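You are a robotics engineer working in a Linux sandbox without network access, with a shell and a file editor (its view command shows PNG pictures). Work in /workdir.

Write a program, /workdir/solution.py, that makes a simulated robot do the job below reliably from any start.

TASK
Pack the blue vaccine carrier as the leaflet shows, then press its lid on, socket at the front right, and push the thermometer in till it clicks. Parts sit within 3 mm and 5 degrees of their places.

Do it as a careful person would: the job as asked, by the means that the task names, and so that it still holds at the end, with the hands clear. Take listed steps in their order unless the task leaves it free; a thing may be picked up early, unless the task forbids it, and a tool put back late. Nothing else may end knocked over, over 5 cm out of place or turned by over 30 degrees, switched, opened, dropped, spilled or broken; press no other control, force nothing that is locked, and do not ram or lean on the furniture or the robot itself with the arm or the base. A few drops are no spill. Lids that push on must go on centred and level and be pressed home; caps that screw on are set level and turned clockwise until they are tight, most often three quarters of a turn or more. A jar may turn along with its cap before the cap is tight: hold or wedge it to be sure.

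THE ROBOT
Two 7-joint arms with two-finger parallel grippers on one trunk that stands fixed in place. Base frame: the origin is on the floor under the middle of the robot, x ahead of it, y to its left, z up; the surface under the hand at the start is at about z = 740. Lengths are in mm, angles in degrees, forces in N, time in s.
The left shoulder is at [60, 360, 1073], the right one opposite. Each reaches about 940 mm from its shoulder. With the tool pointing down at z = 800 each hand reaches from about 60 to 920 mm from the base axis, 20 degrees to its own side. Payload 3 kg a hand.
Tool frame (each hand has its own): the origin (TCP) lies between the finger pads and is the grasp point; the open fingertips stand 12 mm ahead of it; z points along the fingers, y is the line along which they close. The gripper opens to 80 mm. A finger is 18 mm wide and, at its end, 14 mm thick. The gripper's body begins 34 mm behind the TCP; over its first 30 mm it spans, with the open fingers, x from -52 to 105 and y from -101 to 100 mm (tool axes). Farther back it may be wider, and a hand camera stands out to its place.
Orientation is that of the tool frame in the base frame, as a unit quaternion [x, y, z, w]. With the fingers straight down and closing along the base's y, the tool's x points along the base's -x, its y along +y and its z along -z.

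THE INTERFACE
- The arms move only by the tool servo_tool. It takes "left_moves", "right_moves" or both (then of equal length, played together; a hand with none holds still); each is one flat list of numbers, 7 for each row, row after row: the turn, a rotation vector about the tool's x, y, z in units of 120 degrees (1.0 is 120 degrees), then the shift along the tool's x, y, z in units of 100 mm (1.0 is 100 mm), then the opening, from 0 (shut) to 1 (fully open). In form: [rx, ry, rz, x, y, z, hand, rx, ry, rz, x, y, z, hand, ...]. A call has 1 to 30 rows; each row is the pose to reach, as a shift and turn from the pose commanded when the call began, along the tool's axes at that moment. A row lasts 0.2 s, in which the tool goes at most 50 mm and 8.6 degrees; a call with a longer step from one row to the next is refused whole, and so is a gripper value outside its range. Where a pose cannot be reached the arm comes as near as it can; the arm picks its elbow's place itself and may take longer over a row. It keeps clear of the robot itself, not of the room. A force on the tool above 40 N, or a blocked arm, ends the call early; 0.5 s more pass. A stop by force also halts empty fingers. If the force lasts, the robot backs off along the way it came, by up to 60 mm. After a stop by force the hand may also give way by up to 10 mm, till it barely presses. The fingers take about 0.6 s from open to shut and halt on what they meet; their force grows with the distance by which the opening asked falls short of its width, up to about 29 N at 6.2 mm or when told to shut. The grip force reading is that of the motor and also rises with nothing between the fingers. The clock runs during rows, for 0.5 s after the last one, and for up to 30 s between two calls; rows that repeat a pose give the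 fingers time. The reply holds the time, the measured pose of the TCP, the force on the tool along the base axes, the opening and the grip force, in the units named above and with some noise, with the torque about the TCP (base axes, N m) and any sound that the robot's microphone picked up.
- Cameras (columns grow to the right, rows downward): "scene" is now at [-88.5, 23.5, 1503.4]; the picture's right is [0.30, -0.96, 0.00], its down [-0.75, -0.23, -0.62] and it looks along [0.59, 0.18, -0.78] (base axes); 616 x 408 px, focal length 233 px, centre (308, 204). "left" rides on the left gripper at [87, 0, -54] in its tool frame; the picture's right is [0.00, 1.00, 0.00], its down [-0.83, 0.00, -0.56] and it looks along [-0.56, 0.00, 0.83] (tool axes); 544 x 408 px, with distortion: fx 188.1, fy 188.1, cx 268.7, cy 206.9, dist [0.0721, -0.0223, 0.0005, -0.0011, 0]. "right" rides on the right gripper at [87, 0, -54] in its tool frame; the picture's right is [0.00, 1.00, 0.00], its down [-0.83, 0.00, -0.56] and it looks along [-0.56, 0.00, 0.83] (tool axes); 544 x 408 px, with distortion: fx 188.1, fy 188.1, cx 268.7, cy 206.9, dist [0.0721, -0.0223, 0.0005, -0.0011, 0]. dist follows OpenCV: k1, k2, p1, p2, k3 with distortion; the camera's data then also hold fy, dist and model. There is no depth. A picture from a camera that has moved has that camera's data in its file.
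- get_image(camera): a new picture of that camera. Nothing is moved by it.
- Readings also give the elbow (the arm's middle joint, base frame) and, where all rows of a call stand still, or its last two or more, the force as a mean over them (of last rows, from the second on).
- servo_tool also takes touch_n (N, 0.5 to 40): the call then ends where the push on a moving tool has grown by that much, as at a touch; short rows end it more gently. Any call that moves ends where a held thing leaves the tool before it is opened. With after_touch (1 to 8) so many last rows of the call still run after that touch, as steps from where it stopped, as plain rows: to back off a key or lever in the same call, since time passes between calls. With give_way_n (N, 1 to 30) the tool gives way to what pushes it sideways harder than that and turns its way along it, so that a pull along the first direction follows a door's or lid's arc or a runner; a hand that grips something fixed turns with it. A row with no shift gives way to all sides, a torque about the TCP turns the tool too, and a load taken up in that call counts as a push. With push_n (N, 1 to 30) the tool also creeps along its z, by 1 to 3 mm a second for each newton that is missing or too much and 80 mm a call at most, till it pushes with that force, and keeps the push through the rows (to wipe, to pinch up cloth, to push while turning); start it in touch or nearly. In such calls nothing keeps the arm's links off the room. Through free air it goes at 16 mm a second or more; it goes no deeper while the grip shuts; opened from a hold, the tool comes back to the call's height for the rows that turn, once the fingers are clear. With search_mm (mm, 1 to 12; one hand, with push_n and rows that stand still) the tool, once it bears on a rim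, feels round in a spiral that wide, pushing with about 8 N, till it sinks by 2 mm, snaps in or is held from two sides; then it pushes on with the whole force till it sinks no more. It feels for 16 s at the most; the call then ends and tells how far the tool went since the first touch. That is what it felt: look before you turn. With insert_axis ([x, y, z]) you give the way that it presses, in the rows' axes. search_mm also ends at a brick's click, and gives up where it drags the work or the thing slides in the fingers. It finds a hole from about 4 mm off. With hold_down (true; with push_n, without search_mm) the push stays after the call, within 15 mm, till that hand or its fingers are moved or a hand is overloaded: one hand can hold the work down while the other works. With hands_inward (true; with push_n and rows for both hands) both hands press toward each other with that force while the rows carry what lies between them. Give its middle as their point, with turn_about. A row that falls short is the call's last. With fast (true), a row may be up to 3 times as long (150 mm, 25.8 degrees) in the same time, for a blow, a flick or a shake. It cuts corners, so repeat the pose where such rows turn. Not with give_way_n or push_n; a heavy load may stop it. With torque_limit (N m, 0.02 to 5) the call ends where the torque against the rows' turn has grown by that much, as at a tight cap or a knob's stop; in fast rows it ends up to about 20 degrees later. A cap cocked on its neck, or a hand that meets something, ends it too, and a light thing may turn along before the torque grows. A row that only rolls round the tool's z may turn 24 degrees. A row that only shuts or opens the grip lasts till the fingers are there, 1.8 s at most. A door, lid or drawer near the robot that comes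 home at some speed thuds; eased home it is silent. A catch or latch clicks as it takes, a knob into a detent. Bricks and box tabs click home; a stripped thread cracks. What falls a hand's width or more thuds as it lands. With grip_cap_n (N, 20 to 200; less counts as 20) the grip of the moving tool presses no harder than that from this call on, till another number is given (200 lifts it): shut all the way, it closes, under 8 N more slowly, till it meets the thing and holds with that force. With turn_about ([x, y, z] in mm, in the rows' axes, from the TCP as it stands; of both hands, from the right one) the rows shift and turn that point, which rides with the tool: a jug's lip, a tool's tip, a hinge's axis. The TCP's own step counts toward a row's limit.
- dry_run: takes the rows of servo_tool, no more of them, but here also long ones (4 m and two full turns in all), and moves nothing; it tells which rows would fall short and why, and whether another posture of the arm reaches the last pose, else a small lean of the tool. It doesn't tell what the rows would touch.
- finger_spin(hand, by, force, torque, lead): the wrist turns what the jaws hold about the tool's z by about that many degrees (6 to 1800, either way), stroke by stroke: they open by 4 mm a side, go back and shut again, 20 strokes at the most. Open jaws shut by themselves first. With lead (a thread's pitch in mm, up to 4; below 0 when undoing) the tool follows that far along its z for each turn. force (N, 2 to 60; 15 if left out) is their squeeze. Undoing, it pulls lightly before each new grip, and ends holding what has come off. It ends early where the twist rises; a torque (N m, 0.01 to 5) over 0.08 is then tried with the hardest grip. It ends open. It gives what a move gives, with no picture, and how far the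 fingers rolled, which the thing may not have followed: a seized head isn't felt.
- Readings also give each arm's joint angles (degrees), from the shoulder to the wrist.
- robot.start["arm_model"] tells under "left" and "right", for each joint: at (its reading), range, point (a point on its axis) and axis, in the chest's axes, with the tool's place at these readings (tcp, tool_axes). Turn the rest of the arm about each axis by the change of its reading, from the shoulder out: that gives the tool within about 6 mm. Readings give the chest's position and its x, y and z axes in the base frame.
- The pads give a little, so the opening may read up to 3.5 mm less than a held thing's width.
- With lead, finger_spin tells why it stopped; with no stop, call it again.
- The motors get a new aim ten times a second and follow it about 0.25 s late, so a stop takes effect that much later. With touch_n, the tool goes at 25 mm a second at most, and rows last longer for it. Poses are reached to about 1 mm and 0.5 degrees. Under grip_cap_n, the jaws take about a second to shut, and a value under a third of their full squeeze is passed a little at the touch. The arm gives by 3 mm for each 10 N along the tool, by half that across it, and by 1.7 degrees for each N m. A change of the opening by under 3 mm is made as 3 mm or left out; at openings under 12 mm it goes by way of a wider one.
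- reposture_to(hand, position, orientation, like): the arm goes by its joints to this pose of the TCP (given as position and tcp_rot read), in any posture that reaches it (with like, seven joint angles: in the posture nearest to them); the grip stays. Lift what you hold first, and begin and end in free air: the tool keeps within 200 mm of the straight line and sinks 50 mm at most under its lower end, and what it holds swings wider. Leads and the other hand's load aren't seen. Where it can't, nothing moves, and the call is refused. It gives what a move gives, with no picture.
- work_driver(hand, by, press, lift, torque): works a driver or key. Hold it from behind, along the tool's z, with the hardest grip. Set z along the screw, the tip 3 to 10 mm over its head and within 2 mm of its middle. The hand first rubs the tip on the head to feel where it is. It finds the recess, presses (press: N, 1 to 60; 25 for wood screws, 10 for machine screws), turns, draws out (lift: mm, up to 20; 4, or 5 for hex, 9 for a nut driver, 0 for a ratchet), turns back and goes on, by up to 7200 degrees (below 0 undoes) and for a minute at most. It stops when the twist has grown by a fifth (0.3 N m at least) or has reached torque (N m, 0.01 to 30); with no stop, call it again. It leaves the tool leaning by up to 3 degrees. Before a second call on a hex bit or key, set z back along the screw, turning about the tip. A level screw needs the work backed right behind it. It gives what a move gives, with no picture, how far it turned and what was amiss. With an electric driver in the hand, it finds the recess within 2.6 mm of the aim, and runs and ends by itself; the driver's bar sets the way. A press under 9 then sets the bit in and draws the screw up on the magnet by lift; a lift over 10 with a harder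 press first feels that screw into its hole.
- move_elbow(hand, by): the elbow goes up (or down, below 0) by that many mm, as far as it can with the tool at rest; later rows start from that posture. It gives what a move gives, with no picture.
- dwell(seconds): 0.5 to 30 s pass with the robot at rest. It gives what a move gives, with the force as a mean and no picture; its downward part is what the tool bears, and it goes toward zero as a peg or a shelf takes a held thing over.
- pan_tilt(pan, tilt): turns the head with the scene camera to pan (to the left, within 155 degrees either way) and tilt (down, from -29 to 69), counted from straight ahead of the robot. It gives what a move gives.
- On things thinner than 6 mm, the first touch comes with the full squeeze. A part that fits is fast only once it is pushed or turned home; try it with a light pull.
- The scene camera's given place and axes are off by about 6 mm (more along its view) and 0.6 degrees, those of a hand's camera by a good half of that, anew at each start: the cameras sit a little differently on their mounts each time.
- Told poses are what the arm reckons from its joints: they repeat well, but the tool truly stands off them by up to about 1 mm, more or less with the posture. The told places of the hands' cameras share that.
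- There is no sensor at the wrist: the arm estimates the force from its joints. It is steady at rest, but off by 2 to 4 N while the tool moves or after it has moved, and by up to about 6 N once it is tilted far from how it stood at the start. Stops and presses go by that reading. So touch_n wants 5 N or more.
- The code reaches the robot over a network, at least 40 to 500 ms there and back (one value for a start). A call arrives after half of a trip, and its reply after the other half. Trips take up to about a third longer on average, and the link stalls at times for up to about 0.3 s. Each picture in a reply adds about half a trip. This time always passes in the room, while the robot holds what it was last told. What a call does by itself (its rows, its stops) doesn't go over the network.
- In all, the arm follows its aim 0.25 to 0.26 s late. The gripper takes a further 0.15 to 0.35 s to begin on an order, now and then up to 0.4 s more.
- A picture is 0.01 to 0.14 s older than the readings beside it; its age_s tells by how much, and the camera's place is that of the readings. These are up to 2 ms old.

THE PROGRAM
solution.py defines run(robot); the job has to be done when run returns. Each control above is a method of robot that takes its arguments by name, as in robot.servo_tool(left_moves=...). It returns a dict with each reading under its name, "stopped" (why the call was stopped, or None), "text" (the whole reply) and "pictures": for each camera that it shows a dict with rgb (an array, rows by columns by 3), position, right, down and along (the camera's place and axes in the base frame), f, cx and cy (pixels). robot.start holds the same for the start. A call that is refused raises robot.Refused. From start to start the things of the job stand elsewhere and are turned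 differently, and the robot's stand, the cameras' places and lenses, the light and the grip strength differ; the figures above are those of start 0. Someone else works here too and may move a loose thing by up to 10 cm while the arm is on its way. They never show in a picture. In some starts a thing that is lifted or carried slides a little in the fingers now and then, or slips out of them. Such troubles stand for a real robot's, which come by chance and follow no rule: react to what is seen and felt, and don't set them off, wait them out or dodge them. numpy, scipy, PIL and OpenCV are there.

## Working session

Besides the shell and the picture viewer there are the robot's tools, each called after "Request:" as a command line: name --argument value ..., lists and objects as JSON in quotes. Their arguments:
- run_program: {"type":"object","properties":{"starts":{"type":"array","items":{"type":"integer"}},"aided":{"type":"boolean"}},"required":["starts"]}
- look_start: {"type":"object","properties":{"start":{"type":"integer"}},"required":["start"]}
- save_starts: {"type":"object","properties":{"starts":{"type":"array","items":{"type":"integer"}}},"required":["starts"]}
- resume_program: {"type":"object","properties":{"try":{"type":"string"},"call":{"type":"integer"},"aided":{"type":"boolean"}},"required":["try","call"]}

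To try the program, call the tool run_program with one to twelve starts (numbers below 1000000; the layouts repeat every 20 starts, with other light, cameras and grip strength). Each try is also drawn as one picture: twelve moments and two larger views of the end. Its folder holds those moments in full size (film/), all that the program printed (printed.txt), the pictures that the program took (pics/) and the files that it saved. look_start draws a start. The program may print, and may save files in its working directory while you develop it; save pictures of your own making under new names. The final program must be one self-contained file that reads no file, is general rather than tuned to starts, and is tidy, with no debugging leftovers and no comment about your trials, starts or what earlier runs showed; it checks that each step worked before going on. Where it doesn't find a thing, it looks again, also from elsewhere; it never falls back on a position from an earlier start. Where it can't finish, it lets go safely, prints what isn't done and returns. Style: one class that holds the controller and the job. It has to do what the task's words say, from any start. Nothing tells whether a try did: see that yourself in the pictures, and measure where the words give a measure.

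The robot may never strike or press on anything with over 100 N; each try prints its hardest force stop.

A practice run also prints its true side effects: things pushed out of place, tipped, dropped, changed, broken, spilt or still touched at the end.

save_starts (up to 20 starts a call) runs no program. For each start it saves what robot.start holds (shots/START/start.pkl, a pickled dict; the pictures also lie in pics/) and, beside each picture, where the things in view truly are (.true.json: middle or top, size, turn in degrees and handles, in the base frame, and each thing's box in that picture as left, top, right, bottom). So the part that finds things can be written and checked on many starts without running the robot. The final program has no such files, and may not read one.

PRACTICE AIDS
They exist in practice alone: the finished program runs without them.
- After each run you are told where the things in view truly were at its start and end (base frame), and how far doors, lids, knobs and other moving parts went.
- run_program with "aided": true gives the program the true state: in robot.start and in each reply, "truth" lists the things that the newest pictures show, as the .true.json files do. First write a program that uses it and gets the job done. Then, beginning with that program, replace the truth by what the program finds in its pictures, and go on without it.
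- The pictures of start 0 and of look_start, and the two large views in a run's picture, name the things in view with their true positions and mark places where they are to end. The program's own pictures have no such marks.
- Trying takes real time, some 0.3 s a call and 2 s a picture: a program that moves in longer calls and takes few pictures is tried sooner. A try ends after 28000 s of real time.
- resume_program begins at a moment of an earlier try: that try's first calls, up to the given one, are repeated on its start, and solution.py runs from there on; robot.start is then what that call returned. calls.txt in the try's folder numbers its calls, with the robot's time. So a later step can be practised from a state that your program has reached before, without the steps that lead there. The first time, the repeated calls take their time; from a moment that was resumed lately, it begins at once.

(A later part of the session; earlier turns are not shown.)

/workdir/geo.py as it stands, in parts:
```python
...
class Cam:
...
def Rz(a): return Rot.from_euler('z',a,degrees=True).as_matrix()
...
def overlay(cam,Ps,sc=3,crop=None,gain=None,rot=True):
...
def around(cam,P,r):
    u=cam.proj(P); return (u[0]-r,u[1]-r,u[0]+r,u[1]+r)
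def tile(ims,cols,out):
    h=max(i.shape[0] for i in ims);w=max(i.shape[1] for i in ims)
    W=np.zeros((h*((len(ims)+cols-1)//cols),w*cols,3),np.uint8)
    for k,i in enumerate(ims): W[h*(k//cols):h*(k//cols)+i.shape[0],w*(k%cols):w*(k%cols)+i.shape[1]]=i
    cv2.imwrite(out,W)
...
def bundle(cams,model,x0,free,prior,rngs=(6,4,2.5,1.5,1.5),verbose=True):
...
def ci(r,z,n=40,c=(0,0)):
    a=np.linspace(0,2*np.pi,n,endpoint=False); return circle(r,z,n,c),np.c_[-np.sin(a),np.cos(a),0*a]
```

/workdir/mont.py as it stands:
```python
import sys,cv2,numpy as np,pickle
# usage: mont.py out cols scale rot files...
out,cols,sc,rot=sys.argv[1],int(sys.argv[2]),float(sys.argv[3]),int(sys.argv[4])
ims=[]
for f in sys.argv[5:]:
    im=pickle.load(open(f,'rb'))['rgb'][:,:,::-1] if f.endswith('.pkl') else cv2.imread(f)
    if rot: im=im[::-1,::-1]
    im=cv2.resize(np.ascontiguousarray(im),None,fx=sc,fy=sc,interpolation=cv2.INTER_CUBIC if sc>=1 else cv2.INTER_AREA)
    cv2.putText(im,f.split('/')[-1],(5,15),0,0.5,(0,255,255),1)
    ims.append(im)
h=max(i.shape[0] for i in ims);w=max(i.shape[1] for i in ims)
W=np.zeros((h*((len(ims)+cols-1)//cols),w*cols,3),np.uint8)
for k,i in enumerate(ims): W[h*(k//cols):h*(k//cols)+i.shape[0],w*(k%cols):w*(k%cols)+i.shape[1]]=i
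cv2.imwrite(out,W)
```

```bash
cd /workdir
cat > core0.py <<'E'
import numpy as np, cv2
from scipy.spatial.transform import Rotation as Rot
TABLE=740.; TRAY=744.
def rot(axis,deg): return Rot.from_euler(axis,deg,degrees=True).as_matrix()
def frame(p=(0,0,0),R=np.eye(3)):
    T=np.eye(4); T[:3,:3]=R; T[:3,3]=p; return T
def upright(p,yaw=0.): return frame(p,rot('z',yaw))
DOWN=np.diag([-1.,1,-1])
def tool(p,yaw=0.,pitch=0.,roll=0.): return frame(p,rot('z',yaw)@rot('y',-pitch)@rot('x',roll)@DOWN)
def raised(T,dz): return frame((0,0,dz))@T
def at_height(T,z): return raised(T,z-T[2,3])
def apply(T,P): return np.asarray(P,float)@T[:3,:3].T+T[:3,3]
inv=np.linalg.inv
def wrap(a): return (a+180)%360-180
def yaw_of(R): return np.degrees(np.arctan2(R[1,0]-R[0,1],R[0,0]+R[1,1]))
def turn_of(R): return Rot.from_matrix(R[:3,:3]).as_rotvec(degrees=True)
def block(x0,x1,y0,y1,z0,z1): return np.array([[x,y,z] for x in(x0,x1) for y in(y0,y1) for z in(z0,z1)],float)
def drum(r,z0,z1,x=0,y=0):
    a=np.radians(np.arange(0,360,22.5)); return np.array([[x+r*np.cos(t),y+r*np.sin(t),z] for t in a for z in(z0,z1)])
def four(P): return [P@rot('z',a).T for a in (0,90,180,270)]
SOLIDS={'carrier':four(block(80,93,-93,93,0,137))+four(block(90,105,-105,105,0,124))+four(block(50.5,80,50.5,80,0,108)),
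 'pack':[block(-13.5,13.5,-49,49,0,68),drum(10,68,86)],
 'rack':[block(-46,46,-46,46,0,25),drum(9,0,82)],
 'vial':[drum(12,0,40),drum(10.7,40,54)],
 'foam':[block(-78.5,78.5,-78.5,78.5,0,14),drum(12,0,32)],
 'lid':[block(-105,105,-105,105,0,32),block(-8,8,-50,50,0,64),drum(11,0,51,-60,-60)],
 'dial':[drum(23,17,29)]}
def lattice(x0,x1,y0,y1,z0,z1,step=6):
    ax=[np.linspace(a,b,int(np.ceil(abs(b-a)/step))+1) for a,b in((x0,x1),(y0,y1),(z0,z1))]
    P=np.stack(np.meshgrid(*ax),-1).reshape(-1,3)
    return P[np.isin(P[:,0],(x0,x1))|np.isin(P[:,1],(y0,y1))|(P[:,2]==z1)]
BODY=np.concatenate([lattice(-19,19,-101,101,-60,-34.5),lattice(-32,32,-103,103,-130,-60,10),lattice(-54,-30,-17,17,-92,-46),lattice(76,118,-22,22,-92,-47),lattice(30,76,-15,15,-100,-65,10),lattice(-50,50,-50,50,-250,-125,14)])
FINGER=np.concatenate([lattice(-9,9,0,14,-6,12,4),lattice(-10.5,10.5,4,26,-34,-6,4)])
def hand_points(width):
    f=FINGER+[0,width/2,0]; return np.concatenate([BODY,f,f*[1,-1,1]])
MAP0=np.array([0,-900.])
def height_map(things,margin):
    H=np.full((1900,1400),TRAY,np.float32)
    for P in sorted((apply(T,S) for k,T in things for S in SOLIDS[k]),key=lambda P:P[:,2].max()):
        cv2.fillConvexPoly(H,cv2.convexHull(np.round(P[:,:2]-MAP0).astype(np.int32)),float(P[:,2].max()))
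    return cv2.dilate(H,cv2.getStructuringElement(cv2.MORPH_ELLIPSE,(2*margin+1,)*2))
def headroom(H,P):
    i=np.clip(np.round(P[:,:2]-MAP0).astype(int),0,(H.shape[1]-1,H.shape[0]-1)); return float((P[:,2]-H[i[:,1],i[:,0]]).min())
# grip height over foot, width, open width, yaw step, pitches
GRIP={'pack':(84,20,44,180),'rack':(82,18,44,15),'vial':(58,21,40,15),'foam':(28,24,50,15),'lid':(56,16,44,180),'dial':(26,46,66,15)}
class Base:
    def __init__(s,robot):
        s.robot=robot; s.state=robot.start
        s.aim={h:s.measured(h) for h in('left','right')}; s.opening={h:80. for h in s.aim}
        s.shoulder={h:np.add(robot.start['arm_model'][h]['point'][0],robot.start['chest position']) for h in s.aim}
    def measured(s,h): return frame(s.state[h+'_position'],Rot.from_quat(s.state[h+'_tcp_rot']).as_matrix())
    def wrist_yaw(s,h,T):
        d=T[:3,3]-s.shoulder[h]; mid=np.degrees(np.arctan2(d[1],d[0]))+(-45 if h=='left' else 45)
        off=wrap(yaw_of(T[:3,:3]@DOWN)-mid); return mid+off,off
    def strain(s,h,T):
        z=T[:3,2]; P=T[:3,3]-207*z-s.shoulder[h]; u=P-(P@z)*z; d=np.linalg.norm(P-88*u/np.linalg.norm(u)); off=abs(s.wrist_yaw(h,T)[1])
        if not 198<d<702 or off>150: return np.inf
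        return max(0,d-670)/10+max(0,228-d)/3+max(0,off-110)/10
    def between(s,h,A,B,step,turn,ease=True):
        ya,yb=s.wrist_yaw(h,A)[0],s.wrist_yaw(h,B)[0]
        sa,sb=turn_of(rot('z',-ya)@A[:3,:3]@DOWN),turn_of(rot('z',-yb)@B[:3,:3]@DOWN)
        n=max(np.linalg.norm(B[:3,3]-A[:3,3])/step,(abs(yb-ya)+np.linalg.norm(sb-sa))/turn,1e-3)
        n=int(np.ceil(n*(1.3 if ease else 1))); t=np.arange(1,n+1)/n
        if ease: t=t-0.3*np.sin(2*np.pi*t)/(2*np.pi)
        return [frame(A[:3,3]+k*(B[:3,3]-A[:3,3]),rot('z',ya+k*(yb-ya))@Rot.from_rotvec(sa+k*(sb-sa),degrees=True).as_matrix()@DOWN) for k in t]
    def rows(s,h,poses):
        back=inv(s.aim[h]); out=[]
        for T in poses:
            D=back@T; out+=[*(turn_of(D)/120),*(D[:3,3]/100),s.opening[h]/80]
        return [float(v) for v in out]
    def play(s,h,poses,**opt):
        while poses:
            n=1
            while n<min(30,len(poses)) and np.linalg.norm(turn_of(inv(s.aim[h])@poses[n]))<160: n+=1
            s.state=s.robot.servo_tool(**{h+'_moves':s.rows(h,poses[:n])},**opt); s.aim[h]=poses[n-1]; poses=poses[n:]
            M=s.measured(h); off=inv(s.aim[h])@M
            if s.state['stopped'] or np.linalg.norm(off[:3,3])>5 or np.linalg.norm(turn_of(off))>2:
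                s.aim[h]=M if np.linalg.norm(turn_of(off))>1 else frame(M[:3,3],s.aim[h][:3,:3]); return False
        return True
    def go(s,h,*stops,step=48,turn=8,**opt):
        poses=[]; A=s.aim[h]
        for B in stops: poses+=s.between(h,A,B,step,turn); A=B
        return s.play(h,poses,**opt)
    def travel(s,h,T,z,**opt):
        A=s.aim[h]; stops=[]
        if A[2,3]<z-1: stops.append(at_height(A,z))
        if T[2,3]<z-1: stops.append(at_height(T,z))
        return s.go(h,*stops,T,**opt)
    def jaws(s,h,w):
        s.opening[h]=w; s.play(h,[s.aim[h]]*3); return s.state[h+'_gripper_width']
    def reachable(s,h,stops):
        poses=[];A=s.aim[h]
        for B in stops: poses+=s.between(h,A,B,400,70,False); A=B
        r=s.robot.dry_run(**{h+'_moves':s.rows(h,poses)}); 
        if 'fall short' in r['text']: print('   dry:',r['text'][:200])
        return 'fall short' not in r['text']
    def plans(s,kind,T,goals,others):
        zg,w,wo,ystep=GRIP[kind]; Hp=height_map(others,5); Hg=height_map(others,2); Pp=hand_points(wo); Pg=hand_points(w+8)
        n=T[:3,2]; tilt=np.degrees(np.arccos(min(1,n[2]))); grip=apply(T,[0,0,zg]); out=[]; memo={}
        if tilt>10: yaws=np.degrees(np.arctan2(n[1],n[0]))+np.array([0,180])
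        else: yaws=yaw_of(T)+np.arange(0,360,ystep)+(90 if kind=='lid' else 0)
        pitches={'vial':[0],'lid':[0],'dial':[0,-10,-20,-30,-41,10,20,30]}.get(kind,[0,-6,-12,-18,-24,-30,8,15])
        for h in s.aim:
            for yaw in yaws:
                for pitch in pitches:
                    pick=tool(grip,yaw,pitch); c=max(s.strain(h,raised(pick,dz)) for dz in(0,50,130))
                    if c==np.inf or headroom(Hp,apply(pick,Pp))<2: continue
                    G=inv(T)@pick; lean=np.degrees(np.arccos(min(1,-G[2,2])))
                    for gi,goal in enumerate(goals):
                        put=goal@G; key=(h,gi//1*0,)+tuple(np.round(put[:3,3]))+tuple(np.round(put[:3,0],2))
                        if key not in memo:
                            c2=max(s.strain(h,raised(put,dz)) for dz in(0,130))
                            memo[key]=(c2,max(0,1.5-headroom(Hg,apply(put,Pg))) if c2<np.inf else 0)
                        c2,drop=memo[key]
                        if c2==np.inf or drop>(30 if kind=='vial' else 16): continue
                        y0,y1,y2=(s.wrist_yaw(h,X)[0] for X in (s.aim[h],pick,put))
                        cost=c+c2+drop/4+lean/12+abs(y1-y2)/90+(abs(y1)+abs(y2))/240+(0 if (h=='left')==(kind in('pack','lid')) else 3)
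                        out.append((cost,h,pick,raised(put,drop),goal,drop))
        return sorted(out,key=lambda p:p[0])
E
cat > solution.py <<'E'
import sys,pickle; sys.path.insert(0,'/workdir')
from core0 import *
NAMES={'insulated carrier':'carrier','ice pack':'pack','vial rack':'rack','vaccine vial':'vial','foam pad':'foam','carrier lid':'lid','dial thermometer':'dial'}
class Aided(Base):
    n=0; known=None
    def pic(s,h,tag):
        r=s.robot.get_image(camera=h); p=dict(r['pictures'][h]); p['truth']=r['truth']; p['tag']=tag; p['hand']=h
        if h!='scene': p['tcp']=s.measured(h); p['width']=s.state[h+'_gripper_width']
        s.n+=1; pickle.dump(p,open(f'p{s.n:03d}_{tag}.pkl','wb')); return s.conv(r['truth'])
    def conv(s,truth):
        out=[]
        for t in truth:
            if t['name'] in NAMES:
                k=NAMES[t['name']]; c=np.array(t['centre']); T=upright(c-[0,0,t['size'][2]/2],t['yaw']+90)
                if k=='carrier': T[2,3]=740
                out.append((k,T,t))
        return out
    def log(s,h,m): print(f"[{s.state['clock']:.0f}] {m}",h,np.round(s.measured(h)[:3,3],1),'w',s.state[h+'_gripper_width'],'F',s.state[h+'_force'],'j',np.round(s.state[h+'_joint angles']).astype(int),(s.state['stopped'] or '')[:110], [l for l in s.state['text'].split('\n') if 'sound' in l or 'click' in l or 'heard' in l])
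    def park(s,h):
        y=s.car[1,3]+(420 if h=='left' else -600); T=tool((430,y,1060),-60 if h=='left' else 60,0)
        if np.abs(T-s.aim[h]).max()>1: s.opening[h]=80; s.travel(h,T,1000)
    def update(s,seen):
        for k in set(k for k,_,_ in seen):
            new=[x for x in seen if x[0]==k]; old=[x for x in s.known if x[0]==k]; N=4 if k in('pack','vial') else 1
            for x in new:
                if old:
                    d=[np.linalg.norm(o[1][:3,3]-x[1][:3,3]) for o in old]; i=int(np.argmin(d))
                    if d[i]<3: old.pop(i)
            for x in old[:]:
                if len(new)+len(old)>N:
                    fresh=[y for y in new if all(np.linalg.norm(o[1][:3,3]-y[1][:3,3])>=3 for o in s.known if o[0]==k)]
                    i=int(np.argmin([min(np.linalg.norm(o[1][:3,3]-y[1][:3,3]) for y in fresh) for o in old])); old.pop(i)
            s.known=[x for x in s.known if x[0]!=k]+new+old
        s.car=[x for x in s.known if x[0]=='carrier'][0][1]
    def transfer(s,kind,goalf):
      for attempt in range(3):
        inside=lambda T:np.abs(apply(inv(s.car),T[:3,3])[:2]).max()<100
        src=[x for x in s.known if x[0]==kind and not inside(x[1])]
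        if not src: print('NO SOURCE',kind); return
        P=[]
        for x in src:
            if x[2]['tilt']>10: print('TILTED',x[2]); continue
            P+=[p+(x,) for p in s.plans(kind,x[1],goalf(),[(o[0],o[1]) for o in s.known if o is not x and o[2]['tilt']<60])[:4]]
        P.sort(key=lambda p:p[0])
        for cost,h,pick,put,goal,drop,x in P:
            s.park('left' if h=='right' else 'right')
            zc=892+GRIP[kind][0]+(45 if kind=='dial' else 0)
            if s.reachable(h,[at_height(pick,980),pick,at_height(pick,zc),at_height(put,zc),put]): break
        else: print('NO PLAN',kind); return
        print('PLAN',kind,h,'cost %.1f drop %.1f'%(cost,drop),'yaw',round(yaw_of(pick[:3,:3]@DOWN)),round(yaw_of(put[:3,:3]@DOWN)),'pitch',round(np.degrees(np.arcsin(-pick[2,0]))),x[2]['centre'])
        s.opening[h]=80; s.travel(h,raised(pick,70),980); seen=s.pic(h,kind+'_pre'); s.log(h,'pre')
        same=lambda seen:[y for y in seen if y[0]==kind and np.linalg.norm(y[1][:3,3]-x[1][:3,3])<2.5]
        s.update(seen)
        if not same(seen): print('MOVED at pre',x[2],[y[2] for y in seen if y[0]==kind]); s.travel(h,at_height(s.aim[h],1050),0); s.update(s.pic(h,'again')); continue
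        s.opening[h]=GRIP[kind][2]; s.go(h,raised(pick,25)); s.go(h,pick,step=6,touch_n=8); seen=s.pic(h,kind+'_at'); s.log(h,'at'); s.update(seen)
        if not same(seen): print('MOVED at grasp',x[2],[y[2] for y in seen if y[0]==kind]); s.travel(h,at_height(s.aim[h],1050),0); s.update(s.pic(h,'again')); continue
        s.jaws(h,0); s.log(h,'shut'); 
        def inhand(tag):
            seen=s.pic(h,kind+'_'+tag); c=[y for y in seen if y[0]==kind]; M=s.measured(h)
            if not c: print('   NOT SEEN'); return
            y=min(c,key=lambda y:np.linalg.norm(y[1][:3,3]-M[:3,3])); G=inv(M)@y[1]; G0=inv(pick)@x[1]
            print('   inhand',tag,(G[:3,3]-G0[:3,3]).round(1),'tilt',y[2]['tilt'],'yaw',round(float(wrap(yaw_of(G0[:3,:3].T@G[:3,:3]))),1))
            s.known=[o for o in s.known if o is not x and not(o[0]==kind and np.linalg.norm(o[1][:3,3]-x[1][:3,3])<3)]
            s.update([o for o in seen if o is not y]); return G
        ok=s.go(h,at_height(pick,zc),step=30); s.log(h,'lifted'); G=inhand('lift')
        if ok: ok=s.go(h,at_height(put,zc),step=35); s.log(h,'over'); G=inhand('over')
        if not ok or s.state[h+'_gripper_width']<5:
            print('LOST',s.state['text'][-400:]); s.robot.dwell(seconds=2); s.jaws(h,80); s.travel(h,at_height(s.aim[h],1080),0); seen=s.pic(h,'lost'); s.park(h); seen=s.pic('scene','lost'); print([y[2] for y in seen if y[0]==kind]); s.update(seen); continue
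        if G is not None and np.linalg.norm(G[:3,3]-(inv(pick)@x[1])[:3,3])>2: print('SLID'); put=frame(put[:3,3]+(goal[:3,3]-(put@G)[:3,3])*[1,1,0],put[:3,:3]); s.go(h,at_height(put,zc))
        if kind in('lid','dial'):
            s.go(h,raised(put,-3),step=5,touch_n=8); s.log(h,'touch'); inhand('touch')
            s.play(h,[s.aim[h]]*15,push_n=28); s.log(h,'push'); print(s.state['text'][-300:]); inhand('pushed')
        else:
            s.go(h,put,step=6,touch_n=7); s.log(h,'down'); inhand('down')
        s.jaws(h,GRIP[kind][1]+10); s.log(h,'open'); s.go(h,at_height(s.aim[h],900 if kind!='lid' and kind!='dial' else 980),step=25); s.opening[h]=80
        s.go(h,tool(s.car[:3,3]*[1,1,0]+[0,0,990 if kind not in('lid','dial') else 1020] if h=='left' else s.car[:3,3]*[1,1,0]+[-20,-30,990 if kind not in('lid','dial') else 1020],yaw_of(put[:3,:3]@DOWN),-15))
        seen=s.pic(h,kind+'_done'); s.update(seen)
        y=min([y for y in seen if y[0]==kind],key=lambda y:np.linalg.norm(y[1][:3,3]-goal[:3,3]))
        print('RESULT',kind,apply(inv(s.car),y[1][:3,3]).round(1),'tilt',y[2]['tilt'],'yaw',round(wrap(yaw_of(y[1])-yaw_of(s.car))),'carrier',s.car[:2,3],round(yaw_of(s.car)))
        return
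    def job(s):
        s.known=s.conv(s.robot.start['truth']); s.update(s.known)
        def free(kind,places,turns): return lambda:[s.car@upright(p,a+t) for p,a in places for t in turns if all(np.linalg.norm(apply(s.car,p)[:2]-o[1][:2,3])>15 for o in s.known if o[0]==kind)]
        s.park('right'); s.travel('left',tool((s.car[0,3],s.car[1,3]+150,1060),0,-20),1000); s.update(s.pic('left','survey'))
        for i in range(4): s.transfer('pack',free('pack',[(rot('z',a)@[65.2,0,19],a) for a in(0,90,180,270)],(0,180)))
        s.transfer('rack',free('rack',[((0,0,19),0)],(0,90,180,270)))
        for i in range(4): s.transfer('vial',free('vial',[((x,y,22),0) for x in(-26,26) for y in(-26,26)],range(0,360,15)))
        s.transfer('foam',free('foam',[((0,0,108),0)],(0,90,180,270)))
        s.transfer('lid',free('lid',[((0,0,124),0)],(0,)))
        s.transfer('dial',free('dial',[((-60,-60,124+34),0)],range(0,360,15)))
        s.park('left'); s.park('right')
def run(robot): Aided(robot).job()
E
cat > t4.py <<'E'
from geo import *
C=pickle.load(open('cal.pkl','rb')); cr=np.array(list(C['R6'].values())); cl=np.array(list(C['L6'].values()))
def frame(x,out):
    R=Rz(x['a']); c=np.array([x['x'],x['y'],0])
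    return lambda nm,P,T,ch,pol,vis=None: out.append((nm,P@R.T+c,T@R.T,ch,pol,vis))
cams=[Cam(f'runs/003_start6/{n}.pkl',cl) for n in ('lid0','lid1','lid2','pack0','pack1')]
def model(x,cam):
    out=[]; add=frame(x,out)
    add('so',*ci(x['ro'],x['zs'],c=(x['sx'],x['sy'])),'r',1)
    add('si',*ci(x['ri'],x['zs'],c=(x['sx'],x['sy'])),'r',-1)
    return out
x=dict(C['L6']); x.update(x=505.3,y=425.9,a=-4.8,ro=11,ri=7.5,zs=793,sx=-60,sy=-60)
x=bundle(cams,model,x,'ro ri zs sx sy'.split(),{},rngs=(4,3,2,1.5,1.5))
P=model(x,cams[0])[0][1].mean(0)
tile([overlay(c,[m[1] for m in model(x,c)],sc=6,crop=around(c,P,25)) for c in cams],5,'pics/m.png')
E
python3 t4.py
```

```text
{'ro': 10.84, 'ri': 7.86, 'zs': 793.8, 'sx': -59.83, 'sy': -59.72}
   so 200 med|r| 0.18
   si 198 med|r| 0.23
```

View /workdir/pics/m.png

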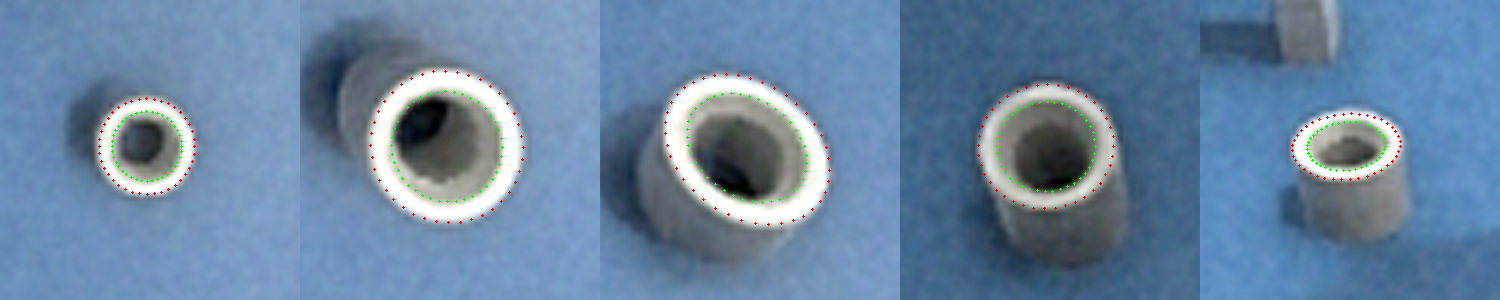

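Request:
run_program --starts '[1]' --aided true

```text
start 1: the program ran to its end; ended at 323 s after 230 calls; force stops 0; side effects: none; picture: runs/006_start1/film.png
truly, at the start (base frame, mm): insulated carrier middle [509.0, 146.0, 808.0], turned -92.0 degrees; ice pack middle [334.0, 521.0, 787.0], turned -95.0 degrees; ice pack middle [322.0, 381.0, 787.0], turned -95.0 degrees; ice pack middle [411.0, 326.0, 787.0], turned -5.0 degrees; ice pack middle [539.0, 315.0, 787.0], turned -5.0 degrees; vial rack middle [363.0, -55.0, 785.0], turned -90.0 degrees; vaccine vial middle [328.0, -170.0, 771.0], turned -166.0 degrees; vaccine vial middle [479.0, -239.0, 771.0], turned 62.0 degrees; vaccine vial middle [340.0, -225.0, 771.0], turned 58.0 degrees; vaccine vial middle [602.0, -237.0, 771.0], turned -54.0 degrees; foam pad middle [520.0, -90.0, 760.0], turned -90.0 degrees; carrier lid middle [497.0, 468.0, 776.0], turned -95.0 degrees; dial thermometer middle [543.0, -245.0, 760.0], turned -90.0 degrees; ice pack tray middle [449.0, 436.0, 746.0], turned -95.0 degrees; vial tray middle [458.0, -140.0, 750.0], turned -90.0 degrees; vaccine carrier leaflet middle [829.0, 253.0, 873.0], turned -71.0 degrees
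truly, at the end (base frame, mm): insulated carrier middle [510.0, 146.0, 808.0], turned -92.0 degrees; carrier lid middle [510.0, 146.0, 897.0], turned -92.0 degrees; dial thermometer middle [448.0, 88.0, 915.0], turned -99.0 degrees; ice pack tray middle [449.0, 436.0, 746.0], turned -95.0 degrees; vial tray middle [458.0, -141.0, 750.0], turned -90.0 degrees
1 -0.1] tilt 0 yaw 0.3
[282] touch left [509.7 146.  922.5] w 16.0 F [0.6, -0.3, -1.3] j [ 41   5 -15 137   2  38 -68] stopped in row 9 (left hand): the force on the tool changed by as much as was asked; the commanded pose now li []
   inhand touch [ 0.   0.3 -0.5] tilt 0 yaw 0.3
[285] push left [509.3 146.2 921.1] w 16.0 F [-7.3, 5.1, 26.3] j [ 41   5 -15 137   2  38 -68]  ['heard: snap']
: [-127.3, 56.1, 123.3, 145.3, -45.1, 78.7, -36.3]
right_elbow: [-29.1, -590.1, 1287.2]
left joints allow a turn about the tool's z of: [140.0, -190.0]
chest position: [-0.6, -0.0, 1073.0]
chest axes: [[1.0, 0.0, 0.0007], [0.0, 1.0, 0.0], [-0.0007, 0.0, 1.0]]
head pan, tilt: [14.7, 52.4]
heard: snap
   inhand pushed [-0.1  0.5  0.1] tilt 0 yaw -0.1
[288] open left [509.3 146.2 921.1] w 26.0 F [1.8, -0.9, 1.0] j [ 41   5 -15 138   2  38 -68]  []
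RESULT lid [ -0.   0. 125.] tilt 0 yaw 0 carrier [510. 146.] -2
PLAN dial right cost 0.0 drop 0.0 yaw 0 -2 pitch 0 [543.0, -245.0, 760.0]
[297] pre right [ 542.7 -245.9  840.3] w 79.6 F [0.5, -0.2, 1.4] j [-112  -27  128  136   39   34  -14]  []
[301] at right [ 542.4 -246.   771.2] w 65.6 F [-0.1, 0.3, -0.3] j [-121  -36  141  132   50   28  -22]  []
[303] shut right [ 542.3 -246.   771. ] w 44.9 F [-0.4, 0.2, 0.1] j [-121  -36  141  132   50   28  -22]  []
[305] lifted right [ 542.6 -244.2  962.4] w 44.8 F [-0.8, -1.0, -0.8] j [-86  -1  99 136   1  44  12]  []
   inhand lift [-0.6 -0.6 -0.1] tilt 0 yaw -6.2
[308] over right [448.7  88.  961.6] w 44.8 F [0.7, -1.7, 1.0] j [-79 -25 124 115  26  54  33]  []
   inhand over [-0.5 -0.   0.1] tilt 0 yaw -6.2
[311] touch right [447.9  88.3 936.6] w 44.6 F [-1.1, -0.6, 0.5] j [-81 -28 126 115  29  52  31] stopped in row 8 (right hand): the force on the tool changed by as much as was asked; the commanded pose now l []
   inhand touch [-1.3 -0.3  0.1] tilt 1 yaw -6.2
[314] push right [447.5  88.1 925.7] w 44.6 F [-8.8, -7.8, 27.0] j [-81 -29 127 116  31  50  31]  ['heard: snap']
0.8, -29.3, 126.7, 115.7, 30.6, 50.2, 30.7]
right_elbow: [94.2, -154.0, 1325.1]
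right joints allow a turn about the tool's z of: [100.0, -250.0]
chest position: [-0.8, -0.2, 1072.8]
chest axes: [[1.0, 0.0, 0.0006], [0.0, 1.0, 0.0003], [-0.0006, -0.0003, 1.0]]
head pan, tilt: [14.7, 52.4]
heard: snap
   inhand pushed [-0.5 -0.  -0.8] tilt 2 yaw -7.2
[317] open right [447.5  88.1 925.7] w 55.6 F [-0.8, -1.0, 1.8] j [-80 -29 126 116  31  50  31]  []
RESULT dial [-59.9 -60.1 160.5] tilt 2 yaw -7 carrier [510. 146.] -2
```

```bash
cd /workdir; cp solution.py aided1.py; cat runs/006_start1/printed.txt | grep -v '^\[.*\(pre\|lifted\|open\) ' | cut -c1-200 | head -100
```

```text
PLAN pack left cost 0.3 drop 1.0 yaw -5 -2 pitch 0 [334.0, 521.0, 787.0]
[10] at left [334.1 521.2 828.2] w 44.0 F [-0.6, -1.2, -0.2] j [ -6  -3 -26 170  -7  12 -31]  []
[12] shut left [334.  521.2 828.1] w 19.4 F [-2.5, -1.6, 5.5] j [ -6  -3 -26 170  -8  12 -30]  []
   inhand lift [ 0.2 -0.4 -0. ] tilt 0 yaw 0.2
[18] over left [574.2 144.  975.7] w 19.4 F [-0.4, 0.1, -1.9] j [ 14   8   9 123  -2  49  22]  []
   inhand over [-0.8  0.   0.7] tilt 0 yaw 0.1
[25] down left [574.2 143.6 844.4] w 19.4 F [-0.7, -1.4, 1.0] j [ 15  23   8 126  -5  32  25]  []
   inhand down [0.2 0.4 0.4] tilt 0 yaw 0.1
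RESULT pack [66.   0.3 20. ] tilt 0 yaw 0 carrier [509. 146.] -2
PLAN pack left cost 1.1 drop 1.0 yaw -95 -92 pitch 0 [411.0, 326.0, 787.0]
[37] at left [411.1 326.1 828.2] w 43.9 F [0.8, -0.7, -0.3] j [ 17   1 -11 164   1  14 -90]  []
[39] shut left [411.2 326.1 828.2] w 19.4 F [1.0, -0.8, -0.2] j [ 17   1 -11 164   1  14 -90]  []
   inhand lift [-0.3 -0.5  0.3] tilt 0 yaw -0.1
[43] over left [510.4 211.1 975.8] w 19.4 F [0.5, -0.2, -0.3] j [ 21  -5  -3 140   0  45 -74]  []
   inhand over [0.  0.5 0.8] tilt 0 yaw 0.2
[50] down left [511.3 210.9 844.4] w 19.4 F [1.0, -1.6, 2.8] j [ 21  12  -2 142   1  25 -75]  []
   inhand down [ 0.2 -0.4  0.4] tilt 0 yaw 0.2
RESULT pack [-0.3 65.  20. ] tilt 0 yaw 90 carrier [509. 146.] -2
PLAN pack left cost 1.1 drop 1.0 yaw -95 -92 pitch 0 [539.0, 315.0, 787.0]
[59] at left [538.8 314.8 828.1] w 43.9 F [0.2, -1.0, 1.8] j [ 17  16 -11 141   7  23 -95]  []
[61] shut left [538.8 314.8 828.2] w 19.4 F [-0.4, -1.4, 3.9] j [ 17  16 -11 141   7  23 -95]  []
   inhand lift [-0.7 -0.9 -0. ] tilt 0 yaw 0.1
[65] over left [506.9  80.7 975.4] w 19.4 F [0.1, -0.7, -1.2] j [ 30   4   2 129   0  47 -60]  []
   inhand over [-0.7  0.1  0.4] tilt 0 yaw 0.3
[72] down left [506.6  80.8 844.2] w 19.4 F [0.5, -0.9, 0.6] j [ 32  19   0 132   0  29 -60]  []
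   inhand down [0.2 0.2 0.2] tilt 0 yaw 0.3
RESULT pack [  0.3 -65.   20. ] tilt 0 yaw 90 carrier [509. 146.] -2
PLAN pack left cost 5.0 drop 5.7 yaw -5 -2 pitch -12 [322.0, 381.0, 787.0]
[84] at left [321.7 380.7 828. ] w 44.0 F [1.3, -2.3, -0.2] j [ 10  -8 -16 172 -10  28  -2]  []
[86] shut left [321.7 380.7 828. ] w 19.4 F [1.4, -2.1, -0.3] j [ 10  -8 -16 172 -10  28  -2]  []
   inhand lift [-0.1 -0.3 -0.3] tilt 0 yaw 0.1
[90] over left [443.  148.4 975.6] w 19.4 F [1.2, -1.1, -1.8] j [ 25  -5   2 138   6  58  21]  []
   inhand over [-0.4  0.8  0.5] tilt 0 yaw 0.1
[97] down left [443.3 148.1 848.2] w 19.4 F [2.3, -0.9, 0.2] j [ 24  10   3 142   8  39  19]  []
   inhand down [-0.8  1.2  0. ] tilt 0 yaw 0.1
RESULT pack [-65.1   0.7  20. ] tilt 0 yaw 0 carrier [509. 146.] -2
PLAN rack right cost 0.8 drop 3.0 yaw 0 -2 pitch 0 [363.0, -55.0, 785.0]
[112] at right [363.4 -54.7 826.2] w 44.0 F [-0.8, -0.2, 2.0] j [ 14  12  28 150 -16  20  57]  []
[114] shut right [363.5 -54.8 826.2] w 16.9 F [-0.7, -0.3, 1.9] j [ 14  12  28 150 -16  20  57]  []
   inhand lift [0.2 0.1 0.3] tilt 0 yaw -0.1
[118] over right [509.3 145.8 973.6] w 16.9 F [-0.4, -0.3, -0.1] j [ 21  32  32  94 -19  60  62]  []
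   inhand over [0.6 0.3 0.6] tilt 1 yaw -0.1
[125] down right [508.6 146.2 844.2] w 16.9 F [0.1, -1.0, 0.9] j [ 25  42  27  96 -25  47  65]  []
   inhand down [-0.1 -0.   0.2] tilt 1 yaw 0.1
RESULT rack [-0.  0. 20.] tilt 0 yaw 0 carrier [509. 146.] -2
PLAN vial right cost 6.0 drop 24.0 yaw -1 -2 pitch 0 [328.0, -170.0, 771.0]
[136] at right [ 327.5 -169.3  802.4] w 40.0 F [-0.2, -0.7, 2.0] j [ -2   7  30 167 -24   8  53]  []
[138] shut right [ 327.6 -169.4  802.4] w 19.9 F [-0.2, -0.6, 2.1] j [ -2   7  30 167 -24   8  53]  []
   inhand lift [-0.4 -0.4  0.1] tilt 1 yaw 0.3
[143] over right [482.4 121.  949.8] w 19.9 F [0.3, -1.1, -0.3] j [  9  31  45 104 -26  56  67]  []
   inhand over [-0.7  0.3 -0.2] tilt 1 yaw -0.1
[148] down right [481.8 120.8 844.4] w 19.9 F [0.8, -0.4, -0.5] j [ 14  41  38 105 -34  46  72]  []
   inhand down [-0.3 -0.6  0.4] tilt 1 yaw -0.1
RESULT vial [-26.1 -26.9  25. ] tilt 0 yaw -71 carrier [509. 146.] -2
PLAN vial right cost 6.1 drop 24.0 yaw 2 -2 pitch 0 [479.0, -239.0, 771.0]
[159] at right [ 478.7 -239.   801.5] w 40.0 F [-0.4, -0.1, 0.9] j [-23  20  33 147 -33  20  38]  []
[161] shut right [ 478.7 -239.   801.7] w 19.7 F [-0.3, -0.1, 1.0] j [-23  20  33 147 -33  20  38]  []
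   inhand lift [ 0.1  0.2 -0.3] tilt 0 yaw 0.2
[166] over right [483.8 172.9 949.6] w 19.7 F [0.7, -1.3, -0.2] j [ 14  40  46  93 -32  61  72]  []
   inhand over [ 0.   0.1 -0.4] tilt 0 yaw -0.1
[172] down right [484.2 173.2 843.5] w 19.7 F [-0.3, -0.4, 1.2] j [ 18  48  40  94 -38  52  75]  []
   inhand down [ 0.4 -0.2 -0.5] tilt 0 yaw -0.1
RESULT vial [-25.9  25.1  25. ] tilt 0 yaw 152 carrier [509. 146.] -2
PLAN vial right cost 6.1 drop 24.0 yaw 6 -2 pitch 0 [602.0, -237.0, 771.0]
[184] at right [ 602.1 -237.   802.3] w 40.0 F [0.4, -1.5, 1.9] j [-27  36  38 123 -40  34  34]  []
[185] shut right [ 602.1 -236.9  802. ] w 19.7 F [0.0, -1.2, 2.1] j [-27  36  38 123 -40  34  34]  []
   inhand lift [0.8 0.2 0.1] tilt 0 yaw 0.0
[191] over right [534.7 118.2 949.4] w 19.7 F [0.1, -2.8, -0.4] j [  6  39  48  95 -32  60  66]  []
   inhand over [ 1.1  0.5 -0.6] tilt 0 yaw -0.2
[196] down right [534.5 119.7 844.5] w 19.7 F [-1.2, 1.1, 0.7] j [ 10  48  41  96 -39  51  70]  []
   inhand down [ 0.7  0.  -0.5] tilt 0 yaw 0.2
RESULT vial [ 25.9 -26.1  25. ] tilt 0 yaw 30 carrier [509. 146.] -2
PLAN vial right cost 7.6 drop 24.0 yaw -2 -2 pitch 0 [340.0, -225.0, 771.0]
[207] at right [ 340.4 -225.2  802.3] w 40.0 F [0.0, 0.1, 0.1] j [-36   8  50 168 -41   9  56]  []
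[209] shut right [ 340.4 -225.1  802.3] w 19.9 F [0.0, 0.1, 0.1] j [-36   8  50 168 -41   9  56]  []
   inhand lift [ 0.5 -0.5  0.5] tilt 0 yaw -0.1
[216] over right [536.2 171.3 950.2] w 19.9 F [-0.7, -0.8, -0.6] j [-99 -46 135  83  34  66  33]  []
   inhand over [ 0.2 -0.2  1.2] tilt 0 yaw -2.1
[221] down right [536.8 170.6 844.3] w 19.9 F [-0.8, -0.4, 0.8] j [-101  -54  139   84   39   57   30]  []
   inhand down [0.8 0.4 1.3] tilt 0 yaw -2.1
RESULT vial [26.1 25.9 25. ] tilt 0 yaw 153 carrier [509. 146.] -2
PLAN foam right cost 0.0 drop 0.0 yaw 0 -2 pitch 0 [520.0, -90.0, 760.0]
[231] at right [520.  -89.9 772.7] w 49.8 F [-0.1, -0.4, 0.3] j [-110  -37  145  126   45   30    0]  []
[233] shut right [520.  -90.  772.4] w 12.4 F [0.0, -0.4, -0.3] j [-110  -37  145  126   45   30    0]  []
   inhand lift [0.1 0.4 0.1] tilt 0 yaw 0.0
[238] over right [510.  145.7 919.6] w 11.9 F [0.4, -1.6, 0.3] j [-96 -40 137  95  32  58  32]  []
   inhand over [0.9 0.3 0.6] tilt 0 yaw -0.3
[240] down right [509.  146.4 876.6] w 11.9 F [-0.3, -0.5, 1.7] j [-97 -44 139  95  35  54  30]  []
   inhand down [-0.1 -0.4  0.6] tilt 0 yaw 0.2
RESULT foam [ -0.   1. 108.] tilt 0 yaw 0 carrier [509. 146.] -2
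PLAN lid left cost 0.8 drop 0.0 yaw -95 -92 pitch 0 [497.0, 468.0, 776.0]
[255] at left [496.7 468.4 800.1] w 44.0 F [1.3, -1.6, 1.6] j [  18   20  -27  145   27   19 -129]  []
[257] shut left [496.7 468.4 800.2] w 15.8 F [0.6, -1.6, 3.1] j [  18   20  -27  145   27   19 -129]  []
   inhand lift [-1.7  0.8 83.8] tilt 0 yaw -0.1
LOST gles: [-127.3, 56.1, 123.3, 145.3, -45.1, 78.7, -36.3]
right_elbow: [-29.1, -590.1, 1287.2]
left joints allow a turn about the tool's z of: [90.0, -270.0]
chest position: [-0.2, 0.0, 1073.1]
chest axes: [[1.0, 0.0001, 0.0001], [-0.0001, 1.0, 0.0], [-0.0001, 0.0, 1.0]]
head pan, tilt: [14.7, 52.4]
```

```bash
cd /workdir; cat runs/006_start1/printed.txt | cut -c1-260 | grep -A22 'PLAN lid' | head -32 | grep -v '^chest\|^head\|^right_\|^left j'; ls runs/006_start1/*.pkl | wc -l; python3 mont.py pics/m.png 3 1.15 1 runs/006_start1/p*_{pack_over,rack_over,vial_down,foam_over,lid_over,dial_over}.pkl >/dev/null; cd runs/006_start1; python3 ../../mont.py ../../pics/m.png 3 1.15 1 $(for t in pack_over rack_over vial_over vial_down foam_at foam_over lid_over dial_over dial_done; do ls p*_$t.pkl | tail -1; done)
```

```text
PLAN lid left cost 0.8 drop 0.0 yaw -95 -92 pitch 0 [497.0, 468.0, 776.0]
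[251] pre left [496.5 467.7 869.7] w 80.0 F [0.1, -2.2, 1.1] j [  23    7  -36  147    8   28 -115]  []
[255] at left [496.7 468.4 800.1] w 44.0 F [1.3, -1.6, 1.6] j [  18   20  -27  145   27   19 -129]  []
[257] shut left [496.7 468.4 800.2] w 15.8 F [0.6, -1.6, 3.1] j [  18   20  -27  145   27   19 -129]  []
[258] lifted left [496.3 468.4 883.8] w 0.0 F [1.4, -0.6, -0.3] j [  26    4  -39  147    5   30 -113] stopped in row 4 (left hand): the held thing left the tool; the commanded pose is now the measured one []
   inhand lift [-1.7  0.8 83.8] tilt 0 yaw -0.1
LOST gles: [-127.3, 56.1, 123.3, 145.3, -45.1, 78.7, -36.3]
stopped in row 4 (left hand): the held thing left the tool; the commanded pose is now the measured one
[{'name': 'carrier lid', 'centre': [497.0, 467.0, 776.0], 'size': [210.0, 210.0, 64.0], 'yaw': -95.0, 'tilt': 0, 'foot_top_z': [744.0, 808.0]}]
PLAN lid left cost 0.8 drop 0.0 yaw -95 -92 pitch 0 [497.0, 467.0, 776.0]
[269] pre left [497.1 467.4 869.9] w 79.6 F [2.0, -0.4, 0.5] j [  24    7  -36  147    9   28 -115]  []
[272] at left [497.4 466.7 799.9] w 43.6 F [1.7, -1.0, 1.8] j [  18   20  -27  145   28   19 -129]  []
[274] shut left [497.2 466.7 799.8] w 16.0 F [1.7, -0.9, 1.5] j [  18   20  -27  145   28   19 -129]  []
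[276] lifted left [496.9 467.1 948.1] w 16.0 F [0.3, -0.4, -1.6] j [  26   -7  -40  146   -8   40 -103]  []
   inhand lift [-0.3  0.   0.1] tilt 0 yaw -0.1
[279] over left [509.1 145.5 946.9] w 16.0 F [1.2, 0.3, -2.4] j [ 41   2 -16 136   1  42 -67]  []
   inhand over [-0.3 -0.1 -0.1] tilt 0 yaw 0.3
[282] touch left [509.7 146.  922.5] w 16.0 F [0.6, -0.3, -1.3] j [ 41   5 -15 137   2  38 -68] stopped in row 9 (left hand): the force on the tool changed by as much as was asked; the commanded pose now li []
   inhand touch [ 0.   0.3 -0.5] tilt 0 yaw 0.3
[285] push left [509.3 146.2 921.1] w 16.0 F [-7.3, 5.1, 26.3] j [ 41   5 -15 137   2  38 -68]  ['heard: snap']
: [-127.3, 56.1, 123.3, 145.3, -45.1, 78.7, -36.3]
heard: snap
80
```

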